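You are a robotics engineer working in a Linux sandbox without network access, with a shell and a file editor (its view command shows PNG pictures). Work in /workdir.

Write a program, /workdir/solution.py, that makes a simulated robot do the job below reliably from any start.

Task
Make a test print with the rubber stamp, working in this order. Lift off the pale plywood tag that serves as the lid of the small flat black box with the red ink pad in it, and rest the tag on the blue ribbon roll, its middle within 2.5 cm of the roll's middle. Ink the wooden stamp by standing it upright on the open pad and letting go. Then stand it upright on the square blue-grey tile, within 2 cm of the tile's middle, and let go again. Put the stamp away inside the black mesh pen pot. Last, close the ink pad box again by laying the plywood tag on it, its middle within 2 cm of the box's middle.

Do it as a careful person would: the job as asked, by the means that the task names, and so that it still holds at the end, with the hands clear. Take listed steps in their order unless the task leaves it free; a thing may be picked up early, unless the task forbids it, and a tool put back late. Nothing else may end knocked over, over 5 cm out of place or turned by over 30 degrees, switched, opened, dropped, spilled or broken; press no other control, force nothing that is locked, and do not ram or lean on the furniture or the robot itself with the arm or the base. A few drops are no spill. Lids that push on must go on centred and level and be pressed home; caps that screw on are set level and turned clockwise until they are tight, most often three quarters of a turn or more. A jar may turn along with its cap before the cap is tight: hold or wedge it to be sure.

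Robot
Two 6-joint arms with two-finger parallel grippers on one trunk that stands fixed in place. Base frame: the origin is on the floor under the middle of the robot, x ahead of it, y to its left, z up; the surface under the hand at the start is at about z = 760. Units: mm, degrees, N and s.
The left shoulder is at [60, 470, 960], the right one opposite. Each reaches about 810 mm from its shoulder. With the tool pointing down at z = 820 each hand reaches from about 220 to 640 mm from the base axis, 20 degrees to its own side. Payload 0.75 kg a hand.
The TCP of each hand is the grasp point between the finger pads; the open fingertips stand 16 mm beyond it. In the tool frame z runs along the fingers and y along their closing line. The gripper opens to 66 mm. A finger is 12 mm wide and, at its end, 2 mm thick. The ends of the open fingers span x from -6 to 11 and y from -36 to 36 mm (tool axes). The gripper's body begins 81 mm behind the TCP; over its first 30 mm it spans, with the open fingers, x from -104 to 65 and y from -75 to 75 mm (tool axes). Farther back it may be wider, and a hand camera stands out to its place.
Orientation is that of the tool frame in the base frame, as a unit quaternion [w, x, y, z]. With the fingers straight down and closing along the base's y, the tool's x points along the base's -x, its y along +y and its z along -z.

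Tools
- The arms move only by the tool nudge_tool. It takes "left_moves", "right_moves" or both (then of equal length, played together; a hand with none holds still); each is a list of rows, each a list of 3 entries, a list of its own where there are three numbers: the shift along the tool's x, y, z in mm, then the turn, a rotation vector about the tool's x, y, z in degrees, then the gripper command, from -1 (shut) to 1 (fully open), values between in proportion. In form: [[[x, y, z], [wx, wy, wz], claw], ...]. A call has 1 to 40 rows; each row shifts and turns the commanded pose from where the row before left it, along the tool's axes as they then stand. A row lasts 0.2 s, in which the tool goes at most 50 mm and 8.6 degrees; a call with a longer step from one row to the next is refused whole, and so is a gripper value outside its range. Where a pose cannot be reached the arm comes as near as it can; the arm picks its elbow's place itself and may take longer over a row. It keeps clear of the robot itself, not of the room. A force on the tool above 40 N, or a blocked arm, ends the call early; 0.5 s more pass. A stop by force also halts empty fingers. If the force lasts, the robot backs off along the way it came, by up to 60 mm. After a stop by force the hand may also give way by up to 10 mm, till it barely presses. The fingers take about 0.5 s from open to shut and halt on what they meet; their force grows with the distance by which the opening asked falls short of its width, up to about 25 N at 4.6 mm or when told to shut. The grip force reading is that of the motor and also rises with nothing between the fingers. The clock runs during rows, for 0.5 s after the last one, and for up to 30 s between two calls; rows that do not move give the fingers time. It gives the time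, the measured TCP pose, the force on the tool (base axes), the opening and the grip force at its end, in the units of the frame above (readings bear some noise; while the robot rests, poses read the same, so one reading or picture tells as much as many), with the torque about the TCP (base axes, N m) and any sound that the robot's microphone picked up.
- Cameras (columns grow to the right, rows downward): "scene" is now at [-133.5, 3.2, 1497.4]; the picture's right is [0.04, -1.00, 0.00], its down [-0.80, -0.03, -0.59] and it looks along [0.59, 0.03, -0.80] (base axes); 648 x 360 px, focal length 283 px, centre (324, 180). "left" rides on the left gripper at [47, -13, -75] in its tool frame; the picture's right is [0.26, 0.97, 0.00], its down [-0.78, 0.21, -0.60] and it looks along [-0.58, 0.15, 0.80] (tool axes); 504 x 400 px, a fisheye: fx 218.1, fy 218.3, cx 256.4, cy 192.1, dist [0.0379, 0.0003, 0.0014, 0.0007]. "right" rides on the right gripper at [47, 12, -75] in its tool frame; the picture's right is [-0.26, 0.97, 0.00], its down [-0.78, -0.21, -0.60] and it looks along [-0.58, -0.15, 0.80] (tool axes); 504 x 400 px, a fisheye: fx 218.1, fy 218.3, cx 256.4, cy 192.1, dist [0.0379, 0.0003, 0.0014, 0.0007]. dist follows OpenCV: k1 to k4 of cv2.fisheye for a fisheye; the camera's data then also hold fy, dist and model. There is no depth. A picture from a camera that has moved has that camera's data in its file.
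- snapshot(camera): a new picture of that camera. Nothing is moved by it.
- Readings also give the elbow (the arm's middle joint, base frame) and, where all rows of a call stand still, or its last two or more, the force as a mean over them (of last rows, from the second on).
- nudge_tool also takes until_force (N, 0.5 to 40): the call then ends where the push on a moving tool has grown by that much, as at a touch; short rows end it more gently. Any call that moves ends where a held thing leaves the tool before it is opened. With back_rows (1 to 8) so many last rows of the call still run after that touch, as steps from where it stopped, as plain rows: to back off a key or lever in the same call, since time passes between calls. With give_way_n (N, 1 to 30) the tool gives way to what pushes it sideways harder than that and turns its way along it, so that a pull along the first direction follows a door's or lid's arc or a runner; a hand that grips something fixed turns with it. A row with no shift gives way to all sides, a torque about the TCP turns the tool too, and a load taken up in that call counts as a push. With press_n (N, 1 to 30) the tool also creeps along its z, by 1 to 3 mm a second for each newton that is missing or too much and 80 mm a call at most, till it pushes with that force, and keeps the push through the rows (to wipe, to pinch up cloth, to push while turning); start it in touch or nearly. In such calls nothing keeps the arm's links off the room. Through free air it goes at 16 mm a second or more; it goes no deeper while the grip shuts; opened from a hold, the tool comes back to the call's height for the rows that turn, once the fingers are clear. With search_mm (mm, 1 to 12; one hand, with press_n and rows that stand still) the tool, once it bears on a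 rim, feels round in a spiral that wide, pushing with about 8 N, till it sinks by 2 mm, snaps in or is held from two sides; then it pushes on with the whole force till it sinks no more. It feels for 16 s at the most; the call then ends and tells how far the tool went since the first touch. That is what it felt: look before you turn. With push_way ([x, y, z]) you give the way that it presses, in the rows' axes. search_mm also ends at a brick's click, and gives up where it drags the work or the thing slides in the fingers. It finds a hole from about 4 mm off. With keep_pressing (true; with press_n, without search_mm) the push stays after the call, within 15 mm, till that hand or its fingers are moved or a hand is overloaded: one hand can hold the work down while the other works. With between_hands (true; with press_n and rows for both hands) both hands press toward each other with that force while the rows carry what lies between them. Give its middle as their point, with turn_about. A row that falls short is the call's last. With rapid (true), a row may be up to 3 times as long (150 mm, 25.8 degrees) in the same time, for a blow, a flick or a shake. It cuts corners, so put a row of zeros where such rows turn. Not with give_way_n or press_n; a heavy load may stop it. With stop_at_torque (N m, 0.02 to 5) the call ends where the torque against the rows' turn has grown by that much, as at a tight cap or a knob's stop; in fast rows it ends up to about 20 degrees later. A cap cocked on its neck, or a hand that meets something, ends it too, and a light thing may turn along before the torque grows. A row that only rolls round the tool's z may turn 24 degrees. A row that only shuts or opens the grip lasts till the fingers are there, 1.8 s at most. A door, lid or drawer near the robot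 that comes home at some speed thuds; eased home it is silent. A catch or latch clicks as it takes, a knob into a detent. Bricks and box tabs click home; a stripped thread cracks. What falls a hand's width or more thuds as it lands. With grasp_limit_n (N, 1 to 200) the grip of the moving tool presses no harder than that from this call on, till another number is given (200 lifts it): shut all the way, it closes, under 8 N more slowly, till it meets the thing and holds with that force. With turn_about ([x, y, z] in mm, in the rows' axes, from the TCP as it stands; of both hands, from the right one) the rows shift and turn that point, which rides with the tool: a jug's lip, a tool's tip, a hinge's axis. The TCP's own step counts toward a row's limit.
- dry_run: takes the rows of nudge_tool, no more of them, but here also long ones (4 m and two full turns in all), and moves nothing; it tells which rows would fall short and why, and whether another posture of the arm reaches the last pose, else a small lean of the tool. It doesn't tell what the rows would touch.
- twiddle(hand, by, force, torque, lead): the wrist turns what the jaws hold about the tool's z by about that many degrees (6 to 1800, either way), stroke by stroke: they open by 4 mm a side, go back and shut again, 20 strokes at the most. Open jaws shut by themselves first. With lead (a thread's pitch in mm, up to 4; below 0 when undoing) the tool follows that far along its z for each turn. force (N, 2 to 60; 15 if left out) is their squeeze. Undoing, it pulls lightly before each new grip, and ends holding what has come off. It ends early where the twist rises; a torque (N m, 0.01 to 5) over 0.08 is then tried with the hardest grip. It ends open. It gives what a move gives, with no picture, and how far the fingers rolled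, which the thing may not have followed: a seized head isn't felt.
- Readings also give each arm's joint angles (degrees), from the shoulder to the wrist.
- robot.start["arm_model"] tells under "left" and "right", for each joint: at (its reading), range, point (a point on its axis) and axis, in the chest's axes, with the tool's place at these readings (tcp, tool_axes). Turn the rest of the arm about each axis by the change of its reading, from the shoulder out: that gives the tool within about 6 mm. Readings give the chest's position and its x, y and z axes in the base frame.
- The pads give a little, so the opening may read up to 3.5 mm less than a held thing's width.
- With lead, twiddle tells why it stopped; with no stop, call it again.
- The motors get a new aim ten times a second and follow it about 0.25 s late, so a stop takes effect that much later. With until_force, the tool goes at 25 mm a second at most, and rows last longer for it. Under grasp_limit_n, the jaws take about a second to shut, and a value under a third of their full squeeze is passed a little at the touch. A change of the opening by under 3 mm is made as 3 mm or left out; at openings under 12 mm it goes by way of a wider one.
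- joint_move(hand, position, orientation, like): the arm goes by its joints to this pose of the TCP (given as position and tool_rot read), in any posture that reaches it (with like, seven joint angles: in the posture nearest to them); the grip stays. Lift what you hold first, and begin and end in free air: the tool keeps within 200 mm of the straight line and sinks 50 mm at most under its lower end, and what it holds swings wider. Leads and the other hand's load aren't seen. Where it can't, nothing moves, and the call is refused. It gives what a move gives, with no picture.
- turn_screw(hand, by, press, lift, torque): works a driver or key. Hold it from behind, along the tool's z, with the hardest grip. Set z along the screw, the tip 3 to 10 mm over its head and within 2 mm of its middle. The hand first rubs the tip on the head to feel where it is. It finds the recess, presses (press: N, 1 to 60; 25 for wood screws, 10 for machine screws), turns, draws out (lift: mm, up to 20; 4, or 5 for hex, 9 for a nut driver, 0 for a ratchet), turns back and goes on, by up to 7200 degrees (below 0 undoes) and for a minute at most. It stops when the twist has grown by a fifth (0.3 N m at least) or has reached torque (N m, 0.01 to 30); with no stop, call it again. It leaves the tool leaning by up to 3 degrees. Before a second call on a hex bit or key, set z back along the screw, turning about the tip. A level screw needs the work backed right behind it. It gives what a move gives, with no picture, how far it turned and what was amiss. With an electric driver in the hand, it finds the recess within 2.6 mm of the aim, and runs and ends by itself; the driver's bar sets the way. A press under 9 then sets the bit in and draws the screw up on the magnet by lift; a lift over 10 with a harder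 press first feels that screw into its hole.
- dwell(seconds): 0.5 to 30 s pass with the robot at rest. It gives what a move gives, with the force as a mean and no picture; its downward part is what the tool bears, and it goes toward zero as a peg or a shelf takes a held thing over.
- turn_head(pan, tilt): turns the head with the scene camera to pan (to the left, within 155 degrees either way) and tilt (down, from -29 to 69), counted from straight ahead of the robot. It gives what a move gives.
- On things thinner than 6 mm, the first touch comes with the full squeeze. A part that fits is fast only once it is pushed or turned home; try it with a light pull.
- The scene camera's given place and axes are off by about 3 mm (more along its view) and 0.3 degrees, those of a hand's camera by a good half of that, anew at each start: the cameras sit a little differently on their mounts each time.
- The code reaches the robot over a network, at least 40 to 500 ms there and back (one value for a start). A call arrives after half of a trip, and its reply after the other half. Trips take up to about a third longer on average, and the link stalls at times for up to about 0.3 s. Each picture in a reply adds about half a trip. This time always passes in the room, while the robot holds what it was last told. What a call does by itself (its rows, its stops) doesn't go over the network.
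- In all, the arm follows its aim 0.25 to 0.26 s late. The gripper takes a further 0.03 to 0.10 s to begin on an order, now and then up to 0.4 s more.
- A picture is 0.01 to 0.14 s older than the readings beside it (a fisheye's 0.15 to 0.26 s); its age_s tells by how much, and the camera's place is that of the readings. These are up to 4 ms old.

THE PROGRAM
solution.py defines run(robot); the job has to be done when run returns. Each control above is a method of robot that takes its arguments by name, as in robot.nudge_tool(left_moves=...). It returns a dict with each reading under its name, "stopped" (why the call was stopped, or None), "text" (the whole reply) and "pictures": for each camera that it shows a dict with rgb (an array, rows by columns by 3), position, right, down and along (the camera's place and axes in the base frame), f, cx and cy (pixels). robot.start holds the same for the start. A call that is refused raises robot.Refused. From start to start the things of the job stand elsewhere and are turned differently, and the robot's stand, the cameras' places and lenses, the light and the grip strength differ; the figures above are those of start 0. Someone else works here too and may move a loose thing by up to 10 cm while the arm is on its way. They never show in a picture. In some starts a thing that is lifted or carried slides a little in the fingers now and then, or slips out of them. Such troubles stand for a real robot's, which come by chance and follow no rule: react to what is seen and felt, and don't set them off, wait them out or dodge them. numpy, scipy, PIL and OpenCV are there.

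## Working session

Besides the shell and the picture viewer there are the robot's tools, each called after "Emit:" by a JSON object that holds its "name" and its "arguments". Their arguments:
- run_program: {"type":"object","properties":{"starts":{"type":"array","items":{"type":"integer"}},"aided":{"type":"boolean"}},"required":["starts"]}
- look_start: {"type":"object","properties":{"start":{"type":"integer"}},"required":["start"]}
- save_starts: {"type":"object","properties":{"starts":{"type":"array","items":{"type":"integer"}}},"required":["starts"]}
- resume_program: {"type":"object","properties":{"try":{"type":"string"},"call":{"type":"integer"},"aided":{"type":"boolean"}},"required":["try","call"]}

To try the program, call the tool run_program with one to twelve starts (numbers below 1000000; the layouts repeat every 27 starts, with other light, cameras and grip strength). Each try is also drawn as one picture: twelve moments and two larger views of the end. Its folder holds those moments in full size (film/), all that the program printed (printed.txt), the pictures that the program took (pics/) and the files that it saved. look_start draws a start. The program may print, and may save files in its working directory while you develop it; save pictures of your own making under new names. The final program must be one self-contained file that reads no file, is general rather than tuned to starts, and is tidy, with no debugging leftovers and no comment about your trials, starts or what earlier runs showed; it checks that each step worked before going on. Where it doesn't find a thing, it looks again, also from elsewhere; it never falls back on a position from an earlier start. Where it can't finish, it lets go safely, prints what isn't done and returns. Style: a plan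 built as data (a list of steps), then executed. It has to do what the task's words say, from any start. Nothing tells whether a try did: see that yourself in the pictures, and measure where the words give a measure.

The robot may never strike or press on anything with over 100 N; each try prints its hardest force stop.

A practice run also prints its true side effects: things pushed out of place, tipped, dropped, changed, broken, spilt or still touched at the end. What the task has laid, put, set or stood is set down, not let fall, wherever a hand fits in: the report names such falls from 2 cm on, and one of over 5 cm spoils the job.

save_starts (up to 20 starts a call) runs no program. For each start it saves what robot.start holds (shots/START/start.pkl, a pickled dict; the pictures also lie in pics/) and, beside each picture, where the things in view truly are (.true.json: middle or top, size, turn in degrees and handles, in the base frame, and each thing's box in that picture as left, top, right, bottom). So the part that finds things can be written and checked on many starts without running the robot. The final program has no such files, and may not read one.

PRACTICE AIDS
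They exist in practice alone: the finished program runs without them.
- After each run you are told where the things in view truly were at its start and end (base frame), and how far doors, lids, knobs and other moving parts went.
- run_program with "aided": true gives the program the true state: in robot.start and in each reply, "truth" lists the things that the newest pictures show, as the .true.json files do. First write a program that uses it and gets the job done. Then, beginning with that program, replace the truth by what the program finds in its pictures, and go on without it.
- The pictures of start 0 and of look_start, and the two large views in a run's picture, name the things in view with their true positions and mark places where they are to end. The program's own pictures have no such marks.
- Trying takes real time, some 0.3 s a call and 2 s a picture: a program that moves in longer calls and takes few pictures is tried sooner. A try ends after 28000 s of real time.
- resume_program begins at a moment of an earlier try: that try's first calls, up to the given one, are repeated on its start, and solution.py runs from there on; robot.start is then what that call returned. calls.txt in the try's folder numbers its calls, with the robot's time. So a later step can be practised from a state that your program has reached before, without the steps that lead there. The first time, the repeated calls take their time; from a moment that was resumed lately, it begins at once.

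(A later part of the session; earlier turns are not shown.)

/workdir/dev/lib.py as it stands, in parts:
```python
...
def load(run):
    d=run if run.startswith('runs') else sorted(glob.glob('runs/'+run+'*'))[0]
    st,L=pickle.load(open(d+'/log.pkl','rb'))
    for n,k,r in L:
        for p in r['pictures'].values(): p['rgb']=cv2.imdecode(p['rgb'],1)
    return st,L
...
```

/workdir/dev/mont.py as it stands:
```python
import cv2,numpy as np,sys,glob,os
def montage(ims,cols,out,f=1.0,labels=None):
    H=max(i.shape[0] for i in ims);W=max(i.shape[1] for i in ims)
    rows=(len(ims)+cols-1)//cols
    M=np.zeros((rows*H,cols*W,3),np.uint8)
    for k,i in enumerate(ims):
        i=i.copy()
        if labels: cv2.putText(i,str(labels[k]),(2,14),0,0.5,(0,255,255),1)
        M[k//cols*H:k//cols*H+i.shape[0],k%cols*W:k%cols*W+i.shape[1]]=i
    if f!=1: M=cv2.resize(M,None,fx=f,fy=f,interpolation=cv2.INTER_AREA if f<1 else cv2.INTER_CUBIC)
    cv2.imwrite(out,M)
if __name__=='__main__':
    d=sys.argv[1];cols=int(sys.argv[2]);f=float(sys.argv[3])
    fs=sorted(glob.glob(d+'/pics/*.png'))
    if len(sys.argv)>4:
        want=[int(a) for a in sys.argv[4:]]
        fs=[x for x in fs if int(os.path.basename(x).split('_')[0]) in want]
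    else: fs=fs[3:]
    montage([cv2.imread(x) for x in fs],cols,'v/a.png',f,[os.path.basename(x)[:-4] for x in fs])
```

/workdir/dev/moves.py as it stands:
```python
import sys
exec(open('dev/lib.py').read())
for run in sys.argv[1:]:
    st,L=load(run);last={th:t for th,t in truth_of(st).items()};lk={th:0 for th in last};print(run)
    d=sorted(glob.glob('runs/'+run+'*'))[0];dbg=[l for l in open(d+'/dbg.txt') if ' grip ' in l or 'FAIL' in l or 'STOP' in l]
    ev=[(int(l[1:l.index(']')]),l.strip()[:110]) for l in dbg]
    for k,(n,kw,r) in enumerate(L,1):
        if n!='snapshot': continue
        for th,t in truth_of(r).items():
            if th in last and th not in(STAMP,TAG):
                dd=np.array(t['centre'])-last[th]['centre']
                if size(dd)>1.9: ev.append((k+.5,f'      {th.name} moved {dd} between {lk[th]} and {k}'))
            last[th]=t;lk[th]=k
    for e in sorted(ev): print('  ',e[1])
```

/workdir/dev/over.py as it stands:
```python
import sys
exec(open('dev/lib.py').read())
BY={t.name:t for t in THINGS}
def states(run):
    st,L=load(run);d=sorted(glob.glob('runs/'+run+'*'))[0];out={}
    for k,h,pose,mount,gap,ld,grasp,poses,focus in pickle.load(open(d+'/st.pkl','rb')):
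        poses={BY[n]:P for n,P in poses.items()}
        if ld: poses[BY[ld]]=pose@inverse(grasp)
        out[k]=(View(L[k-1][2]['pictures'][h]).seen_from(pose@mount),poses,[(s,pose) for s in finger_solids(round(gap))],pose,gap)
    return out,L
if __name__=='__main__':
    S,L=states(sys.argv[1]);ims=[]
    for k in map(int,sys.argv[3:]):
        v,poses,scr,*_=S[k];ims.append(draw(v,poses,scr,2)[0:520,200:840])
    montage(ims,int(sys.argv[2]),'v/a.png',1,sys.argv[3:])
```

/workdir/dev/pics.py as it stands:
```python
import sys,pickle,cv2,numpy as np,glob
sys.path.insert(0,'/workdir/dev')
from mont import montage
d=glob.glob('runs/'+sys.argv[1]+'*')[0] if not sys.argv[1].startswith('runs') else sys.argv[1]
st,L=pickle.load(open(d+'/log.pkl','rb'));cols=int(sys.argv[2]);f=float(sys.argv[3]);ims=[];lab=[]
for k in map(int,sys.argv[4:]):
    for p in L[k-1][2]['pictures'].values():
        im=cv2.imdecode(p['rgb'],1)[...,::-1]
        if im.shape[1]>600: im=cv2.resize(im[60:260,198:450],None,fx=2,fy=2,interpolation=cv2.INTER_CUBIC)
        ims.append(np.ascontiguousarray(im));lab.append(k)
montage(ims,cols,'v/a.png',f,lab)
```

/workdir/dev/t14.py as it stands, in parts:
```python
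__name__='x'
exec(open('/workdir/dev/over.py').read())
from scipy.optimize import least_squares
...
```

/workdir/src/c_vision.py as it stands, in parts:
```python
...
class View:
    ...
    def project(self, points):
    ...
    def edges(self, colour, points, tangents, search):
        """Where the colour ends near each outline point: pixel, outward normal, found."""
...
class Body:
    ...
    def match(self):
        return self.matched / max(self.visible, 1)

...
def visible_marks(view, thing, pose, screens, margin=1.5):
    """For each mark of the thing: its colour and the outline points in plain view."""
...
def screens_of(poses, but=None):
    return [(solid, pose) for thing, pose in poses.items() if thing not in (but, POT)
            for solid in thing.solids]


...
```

```bash
cd /workdir && cat > dev/scan.py <<'E'
import sys,re,glob,numpy as np
for d in sorted(sum((glob.glob('runs/'+a+'*') for a in sys.argv[1:]),[])):
    last={};out=[];moving=None;g=None
    for l in open(d+'/dbg.txt'):
        k=l.split()[0] if l.strip() else ''
        if 'PLAN' in l: moving=l.split()[3][:3];g=None
        if 'survey' in l:
            for n,q,v in re.findall(r'(ribb|tile|pen |tag|ink |stam)(\??) \[([^\]]*)\]',l):
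                v=np.array(v.split(),float)
                if n in last and n[:3]!=moving and np.linalg.norm(v-last[n])>11: out.append(f'{k} {n} jump {(v-last[n]).round()}')
                last[n]=v
        m=re.search(r'load .*gap (\S+) grasp \[([^\]]*)\] z \[([^\]]*)\]',l)
        if m:
            v=np.array((m[2]+' '+m[3]).split(),float)
            if g is not None and np.abs(v-g).max()>2: out.append(f'{k} slide {(v-g).round(1)}')
            g=v
        if 'STOPPED' in l or 'FAIL' in l: out.append(l.strip())
    print(d,out)
E
python dev/scan.py 009 010 011
```

```text
runs/009_start13 []
runs/009_start21 ['[92] tile jump [-15.   0.  -0.]']
runs/009_start22 ['[201] ink  jump [ -2. -11.  -0.]']
runs/009_start26 ['[19] STOPPED stopped in row 6 (left hand): the held thing left the tool; the commanded pose is now the measured one']
runs/009_start4 ['[161] slide [ 1.1 -2.4 -3.6 -2.   2.   0.1]', '[165] slide [-0.8  1.5  2.3  1.6 -1.4 -0.1]']
runs/009_start9 ['[144] slide [-0.5 -0.9 -0.4  0.1 -4.6  0.7]']
runs/010_start101 ['[164] FAIL look the ink pad box is not where it was', '[164] FAIL look the ink pad box is not where it was']
runs/010_start102 ['[78] slide [-0.7  0.1 -0.2  1.3 -2.9  0.2]', '[89] tile jump [-12.  -5.   0.]', '[118] tile jump [11.  6.  0.]']
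runs/010_start103 []
runs/010_start104 []
runs/010_start105 ['[91] tile jump [-12.  -2.   0.]', '[120] tile jump [13.  2.  0.]']
runs/010_start106 []
runs/010_start107 []
runs/010_start40 []
runs/011_start200 ['[51] slide [ 0.4 -0.8 -1.2 -2.6  4.6 -1.6]', '[107] slide [ 0.1 -0.4 -0.8 -0.2  2.4  0. ]']
runs/011_start201 []
runs/011_start202 []
runs/011_start203 ['[84] slide [-0.2  0.2 -0.2  0.2  3.2  0.3]']
runs/011_start204 []
runs/011_start205 []
runs/011_start206 ['[91] tile jump [-13.   4.   0.]', '[119] tile jump [11. -4.  0.]']
runs/011_start207 ['[105] slide [-0.2 -0.2 -0.4  0.3  2.4  0. ]']
runs/011_start208 []
runs/011_start209 []
runs/011_start210 ['[118] tile jump [11.  4.  0.]']
runs/011_start211 []
```

View /workdir/runs/011_start203/film.png

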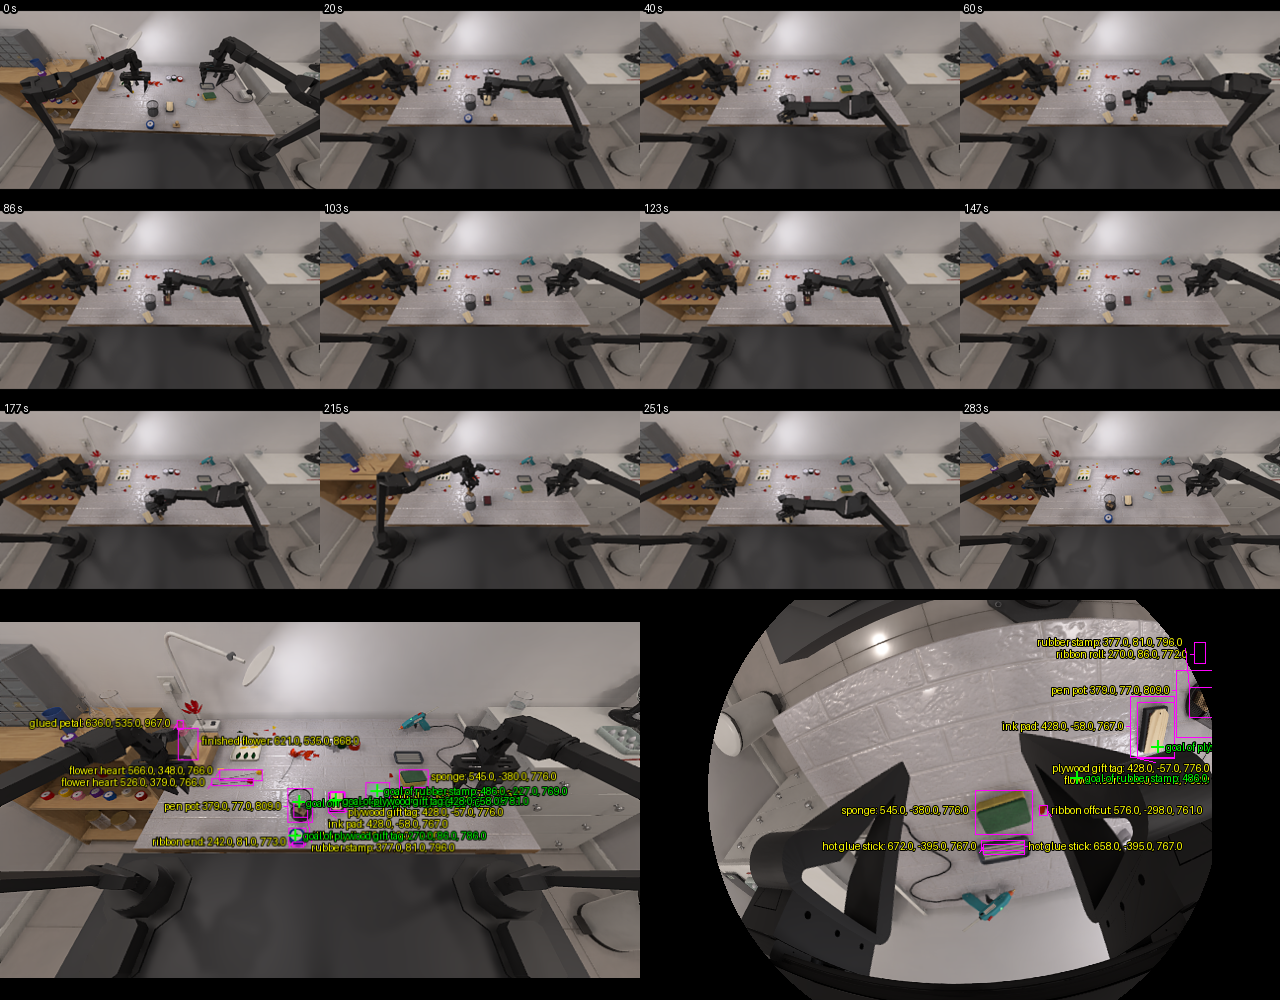

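```bash
cd /workdir && python dev/moves.py 010_start101 010_start102 010_start103 010_start104 010_start105 010_start40 2>&1 | cut -c1-220 | head -90; python - <<'E'
exec(open('dev/lib.py').read())
st,L=load('011_start206')
print(L[90][0],[k for k in L[90][2] if k!='pictures'])
E
python dev/pics.py 011_start206 2 1.2 91 119 151 153; grep -n "look.*tag" runs/011_start206/dbg.txt | cut -c1-120
```

```text
010_start101
   [17]   grip 0 49.0 [413.3   3.3 791.3]
         ink pad box moved [-1.  3.  0.] between 16 and 20
   [28]   grip 57.0 57.0 [255.4 125.  799.3]
   [44]   grip 0 23.4 [334.1 -81.9 816.6]
   [57]   grip 39.0 39.0 [435.3   5.2 827.4]
   [73]   grip 0 22.6 [433.7   6.5 831.4]
   [85]   grip 39.0 38.6 [ 366.6 -172.6  819.4]
   [101]   grip 0 22.7 [ 362.  -176.3  821.2]
   [113]   grip 39.0 39.5 [279.1 -20.8 813. ]
   [129]   grip 0 23.2 [284.9 -26.  814.8]
   [145]   grip 29.0 29.0 [380.7 202.5 839.5]
   [160]   grip 0 49.0 [300.4 110.7 800.2]
   [164] FAIL look the ink pad box is not where it was
   [164] FAIL look the ink pad box is not where it was
   [178]   grip 57.0 57.0 [407.6   3.4 789.3]
         ink pad box moved [-1.  2.  0.] between 170 and 180
010_start102
   [18]   grip 0 49.0 [408.6  49.2 790.2]
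         ink pad box moved [0. 2. 0.] between 17 and 21
   [28]   grip 57.0 57.0 [258.2  52.6 799. ]
   [43]   grip 0 23.8 [ 363.1 -124.5  817.7]
   [56]   grip 39.0 39.2 [429.9  54.4 825.7]
   [71]   grip 0 23.8 [428.   53.7 831.5]
         ink pad box moved [-1. -2.  0.] between 70 and 74
   [85]   grip 39.0 39.5 [559.5  -0.4 819.7]
   [101]   grip 0 24.1 [553.8  -3.1 823.8]
   [114]   grip 39.0 39.2 [280.5 -51.7 815.7]
   [130]   grip 0 22.0 [288.5 -53.4 815. ]
   [146]   grip 29.0 29.7 [364.6 269.1 839.5]
   [162]   grip 0 49.0 [261.8  56.3 800.1]
   [172]   grip 57.0 56.7 [413.6  50.9 789.7]
010_start103
   [17]   grip 0 49.0 [414.  -50.6 790.4]
         ink pad box moved [ 0. -2.  0.] between 16 and 20
   [27]   grip 57.0 56.8 [242.5 -32.2 799.1]
   [43]   grip 0 22.6 [ 346.9 -111.6  816. ]
   [56]   grip 39.0 39.4 [437.9 -50.9 824.2]
   [72]   grip 0 22.6 [432.  -47.6 831.6]
   [85]   grip 39.0 39.4 [ 360.5 -246.7  818.3]
   [101]   grip 0 24.1 [ 357.1 -248.1  823.5]
   [114]   grip 39.0 38.9 [330.8  51.9 814. ]
   [130]   grip 0 24.1 [334.5  50.9 818.4]
   [146]   grip 29.0 28.7 [422.2  77.5 839. ]
         pen pot moved [-1.  2.  0.] between 141 and 148
   [162]   grip 0 49.0 [245.2 -34.1 800. ]
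   [173]   grip 57.0 57.1 [415.8 -51.1 789.9]
010_start104
   [18]   grip 0 49.0 [415.6 -51.1 789.6]
         ink pad box moved [ 0. -3.  0.] between 17 and 21
   [28]   grip 57.0 56.9 [316.8 -82.5 799.7]
   [44]   grip 0 23.0 [ 255.4 -184.5  815.9]
   [59]   grip 39.0 38.9 [438.2 -55.3 819.2]
   [74]   grip 0 24.2 [432.3 -52.1 831.9]
         ink pad box moved [-3. -1.  0.] between 73 and 77
   [86]   grip 39.0 39.1 [ 472.8 -235.6  823. ]
   [102]   grip 0 23.0 [ 468.8 -231.5  821.4]
   [112]   grip 39.0 38.6 [328.7   2.1 815.2]
   [126]   grip 0 24.2 [328.1  -4.2 818.4]
   [142]   grip 29.0 29.3 [421.2  60.7 838.2]
         pen pot moved [-2.  2.  0.] between 137 and 144
   [158]   grip 0 48.7 [317.7 -82.1 799.1]
   [169]   grip 57.0 56.9 [414.6 -54.4 790.5]
         ink pad box moved [ 0. -3.  0.] between 161 and 171
010_start105
   [18]   grip 0 48.7 [410.9   1.6 792.6]
         ink pad box moved [1. 3. 0.] between 17 and 21
   [28]   grip 57.0 56.7 [262.5 -23.  798.7]
   [44]   grip 0 22.5 [ 390.4 -207.1  818. ]
   [57]   grip 39.0 39.1 [435.7   5.5 828.9]
   [74]   grip 0 22.5 [437.4   5.2 832. ]
   [87]   grip 39.0 38.4 [ 470.1 -215.7  820.1]
   [103]   grip 0 24.1 [ 466.7 -222.4  823.3]
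   [116]   grip 39.0 39.5 [305.6  50.8 813.3]
   [132]   grip 0 23.7 [298.6  46.  817.2]
   [148]   grip 29.0 27.7 [365.4 273.2 839.9]
         pen pot moved [-5.  2.  0.] between 143 and 150
   [164]   grip 0 48.7 [267.8 -21.7 800.7]
         ribbon roll moved [2. 5. 0.] between 163 and 167
   [175]   grip 57.0 56.9 [418.7   3.4 791.3]
         ink pad box moved [-1.  5.  0.] between 167 and 177
010_start40
   [17]   grip 0 49.0 [405.3  50.1 789.6]
         ink pad box moved [0. 3. 0.] between 16 and 20
   [28]   grip 57.0 56.8 [281.9 106.9 797.8]
   [44]   grip 0 22.4 [ 378.9 -143.4  816. ]
   [56]   grip 39.0 39.2 [426.   57.5 827.4]
   [71]   grip 0 24.1 [424.7  48.8 833. ]
   [84]   grip 39.0 39.2 [501.3 -96.5 823. ]
   [100]   grip 0 24.1 [ 500.5 -105.6  825.2]
snapshot ['stopped', 'text', 'taken']
5:[8]  look right tag ribb:44/47 pen :42/56 tag:176/177 ink :146/286 stam:101/120 err [-1.1  2.4  1.3  1.8  2.  -1.6] [4
7:[12]  look right tag tile:20/21 tag:175/177 ink :89/176 stam:41/41 err [ 0.2  3.   1.4  1.5  2.3 -1.5] [431.  -43.9 77
9:[18]  look right tag tile:13/16 tag:176/177 ink :71/130 err [ 0.9  2.5  2.3  1.4  2.7 -1.5] [431.1 -44.  775. ] y0 l0
15:[31]  look right tag ribb:25/60 ink :218/331 stam:101/123 tag:175/177 err [-0.8  4.4  2.   0.8  2.3 -2. ] [301.8 -42.
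18:[35]  look right stamp ribb:34/38 ink :93/123 stam:111/131 tag:86/88 err [ 0.1  1.9  3.5  1.2  3.3 -2.4] [ 335.6 -201
20:[39]  look right stamp ribb:21/21 ink :72/102 stam:111/138 tag:20/20 err [ 2.5  2.7  0.4  0.9  3.8 -2.7] [ 336.3 -199
25:[48]  look right ink pad box ribb:33/56 pen :82/94 ink :161/212 tag:170/177 err [-1.1  0.8  2.   2.2  2.4 -2.6] [429.
28:[52]  look right ink pad box ribb:25/27 pen :10/10 ink :177/242 tag:107/111 err [-0.4  0.7  2.   1.8  2.4 -2.7] [429.
31:[60]  look right stamp ribb:30/56 pen :102/122 ink :262/321 tag:144/150 stam:105/128 err [-1.7  1.1  1.7  2.2  2.2 -2
34:[64]  look right stamp pen :46/65 ink :279/323 tag:28/29 stam:116/123 err [ 0.2  1.2  0.6  2.   2.5 -2.1] [432.9 -45.
36:[68]  look right stamp tile:112/114 pen :25/58 ink :227/287 tag:6/7 stam:125/132 err [ 2.5  2.1  0.8  2.3  1.9 -2. ] 
38:[73]  look right stamp tile:92/95 pen :22/26 ink :218/289 tag:12/12 stam:132/142 err [ 2.7  2.9  0.9  2.4  1.7 -2.1] 
57:[106]  look right None ribb:27/53 pen :167/214 ink :221/334 tag:110/113 err [ 2.   3.6  1.7  0.8  2.8 -2.1] 
60:[110]  look right None ribb:38/46 pen :212/249 ink :187/364 tag:87/90 err [ 2.3  3.4  3.1  0.5  3.2 -2.3] 
63:[117]  look right stamp ribb:33/63 pen :272/310 ink :214/332 tag:116/118 stam:103/125 err [ 1.8  3.5  2.6  0.8  3.1 -
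66:[121]  look left stamp ribb:24/24 pen :212/275 ink :175/232 tag:104/104 stam:115/127 err [ 2.9  4.7  2.2  1.1 -2.  -3
68:[125]  look left stamp ribb:32/32 pen :180/245 ink :131/244 tag:109/110 stam:111/127 err [ 2.   4.2  2.   1.2 -2.  -3
70:[130]  look left stamp ribb:36/36 pen :90/127 ink :138/249 tag:108/110 stam:115/135 err [ 1.8  3.5  0.8  1.1 -2.2 -3.
76:[138]  look left pen pot pen :153/197 tag:90/90 err [ 3.6  4.6  0.7  1.9 -1.4 -3.5] [375.6 161.3 760. ] y9 l0
79:[142]  look left pen pot ribb:25/25 pen :173/224 ink :41/93 tag:61/62 err [ 3.9  2.2  0.4  2.  -1.4 -3.7] [376.9 159.
82:[149]  look left pen pot ribb:30/30 pen :259/317 ink :44/84 tag:76/76 stam:125/125 err [ 4.6  2.4  0.7  2.  -1.5 -3.7
85:[153]  look right tag ribb:22/66 ink :224/315 tag:175/177 err [ 0.9  2.5  1.9  1.   2.5 -2.1] [303.  -44.3 785. ] y17
87:[157]  look right tag ribb:22/34 ink :220/365 tag:174/177 err [ 1.9  1.2  2.4  1.5  2.5 -2.1] [303.4 -44.9 785. ] y17
89:[162]  look right tag ribb:9/12 ink :191/354 tag:160/177 err [ 1.8  1.2  1.9  1.6  2.2 -2.1] [303.2 -45.1 785.1] y17 
95:[175]  look right tag ribb:18/24 ink :94/177 tag:176/177 err [ 2.   3.9  1.5  1.4  2.3 -1.7] [432.6 -44.6 775. ] y1 l
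```

View /workdir/v/a.png

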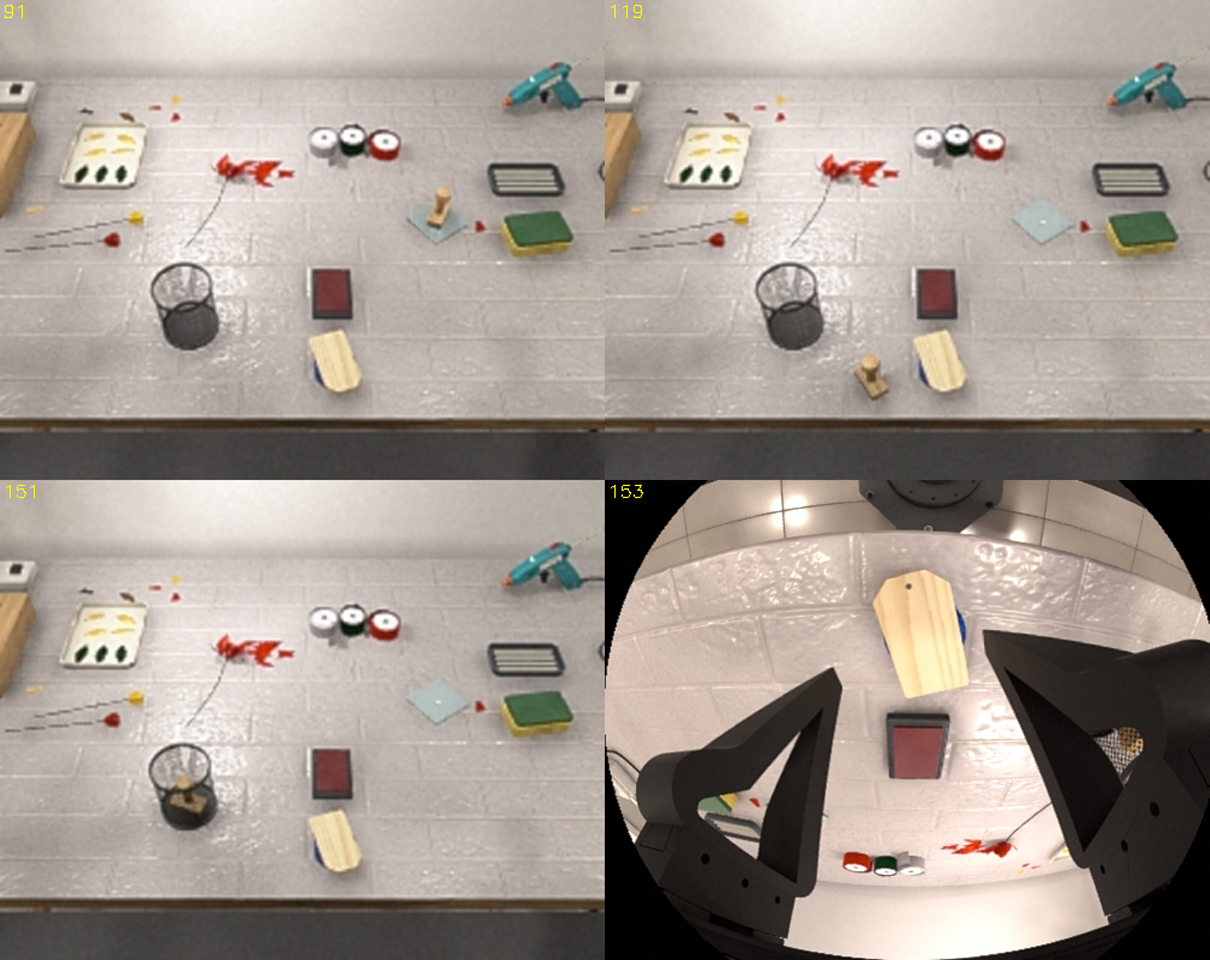

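```bash
cd /workdir && cat > dev/stats.py <<'E'
import sys,re,glob,numpy as np,collections
F=collections.defaultdict(list)
for d in sorted(sum((glob.glob('runs/'+a+'*') for a in sys.argv[1:]),[])):
    for l in open(d+'/dbg.txt'):
        m=re.match(r'\[(\d+)\]  (look (?:left|right) (\S+)|load)',l)
        if not m: continue
        for n,a,b in re.findall(r'(ribb|tile|pen |tag|ink |stam):(\d+)/(\d+)',l):
            a,b=int(a),int(b)
            kind='load' if m[2]=='load' else 'focus' if m[3][:3]==n[:3] else 'near'
            if kind!='near' or b>50: F[kind,n].append((a/b,a,b,d[5:],m[1]))
for k in sorted(F):
    v=sorted(F[k]);print(k,len(v),np.percentile([x[0] for x in v],[0,1,5,50]).round(2),'min matched',min(x[1] for x in v),[x[1:] for x in v[:3]])
E
python dev/stats.py 010 011
```

```text
('focus', 'ink ') 60 [0.55 0.56 0.58 0.76] min matched 8 [(90, 164, '011_start200', '166'), (47, 83, '010_start107', '167'), (82, 142, '010_start105', '167')]
('focus', 'pen ') 80 [0.54 0.59 0.67 0.79] min matched 117 [(132, 246, '010_start103', '141'), (129, 214, '010_start103', '136'), (161, 251, '011_start208', '142')]
('focus', 'ribb') 20 [0.76 0.76 0.78 0.92] min matched 66 [(66, 87, '011_start203', '21'), (119, 153, '011_start202', '21'), (121, 149, '011_start206', '22')]
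('focus', 'stam') 300 [0.65 0.69 0.73 0.87] min matched 79 [(79, 122, '011_start209', '124'), (91, 140, '010_start105', '59'), (104, 155, '010_start105', '67')]
('focus', 'tag') 160 [0.74 0.87 0.93 0.99] min matched 131 [(131, 177, '011_start205', '152'), (153, 177, '011_start200', '162'), (154, 177, '011_start203', '165')]
('focus', 'tile') 40 [0.72 0.75 0.82 0.95] min matched 63 [(63, 87, '010_start102', '74'), (82, 105, '010_start102', '78'), (104, 126, '011_start205', '81')]
('load', 'stam') 180 [0.49 0.6  0.64 0.87] min matched 81 [(81, 167, '010_start102', '74'), (91, 156, '010_start40', '78'), (94, 155, '010_start40', '74')]
('load', 'tag') 41 [0.85 0.86 0.87 0.92] min matched 120 [(139, 163, '010_start106', '21'), (140, 162, '010_start104', '21'), (141, 163, '011_start205', '21')]
('near', 'ink ') 485 [0.12 0.25 0.32 0.58] min matched 25 [(25, 204, '011_start210', '12'), (27, 182, '011_start200', '11'), (43, 212, '010_start40', '34')]
('near', 'pen ') 241 [0.35 0.42 0.5  0.77] min matched 25 [(42, 119, '010_start104', '161'), (88, 215, '010_start104', '8'), (57, 135, '010_start107', '12')]
('near', 'ribb') 87 [0.02 0.11 0.16 0.61] min matched 1 [(1, 55, '010_start104', '65'), (15, 119, '010_start101', '151'), (15, 119, '010_start101', '154')]
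('near', 'stam') 86 [0.42 0.47 0.53 0.77] min matched 32 [(69, 164, '010_start107', '167'), (46, 96, '011_start207', '152'), (36, 71, '011_start210', '156')]
('near', 'tag') 184 [0.76 0.82 0.89 0.98] min matched 49 [(110, 145, '011_start200', '65'), (62, 77, '011_start204', '108'), (63, 76, '011_start210', '105')]
('near', 'tile') 262 [0.68 0.76 0.87 0.98] min matched 36 [(36, 53, '011_start211', '164'), (37, 54, '010_start103', '161'), (64, 90, '011_start210', '72')]
```

```bash
cd /workdir && cat > dev/miss.py <<'E'
import sys
exec(open('dev/over.py').read().split("if __name__")[0])
ims=[];lab=[]
for a in sys.argv[3:]:
    run,k=a.split(':');S,L=states(run);v,poses,scr,*_=S[int(k)];f=3
    th=globals()[sys.argv[1]]
    im=cv2.resize(v.rgb[...,::-1].astype(np.uint8),None,fx=f,fy=f,interpolation=cv2.INTER_CUBIC);U=[];txt=''
    for c,p,t in visible_marks(v,th,poses[th],list(scr)+screens_of(poses,th)):
        px,n,fo=v.edges(c,p,t,2);u=v.project(p);m=np.abs(((u-px)*n).sum(1));U.append(u);txt+=f' {c}:{(fo&(m<1.2)).sum()}/{fo.sum()}/{len(p)}'
        for q,a1,b1 in zip(u,fo,m): cv2.circle(im,tuple(np.round((q+.5)*f-.5).astype(int).tolist()),1,(0,255,0) if a1 and b1<1.2 else (0,255,255) if a1 else (255,0,255),-1)
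    U=np.vstack(U);c=((U.min(0)+U.max(0))/2*f).astype(int);im=np.pad(im,((260,260),(260,260),(0,0)))
    ims.append(im[c[1]:c[1]+520,c[0]:c[0]+520].copy());lab.append(a[-9:]+txt)
montage(ims,int(sys.argv[2]),'v/a.png',1,lab)
E
python dev/miss.py BOX 3 011_start200:166 010_start107:167 011_start210:12 010_start40:34 011_start206:117 011_start206:48
```

```text
(no output)
```

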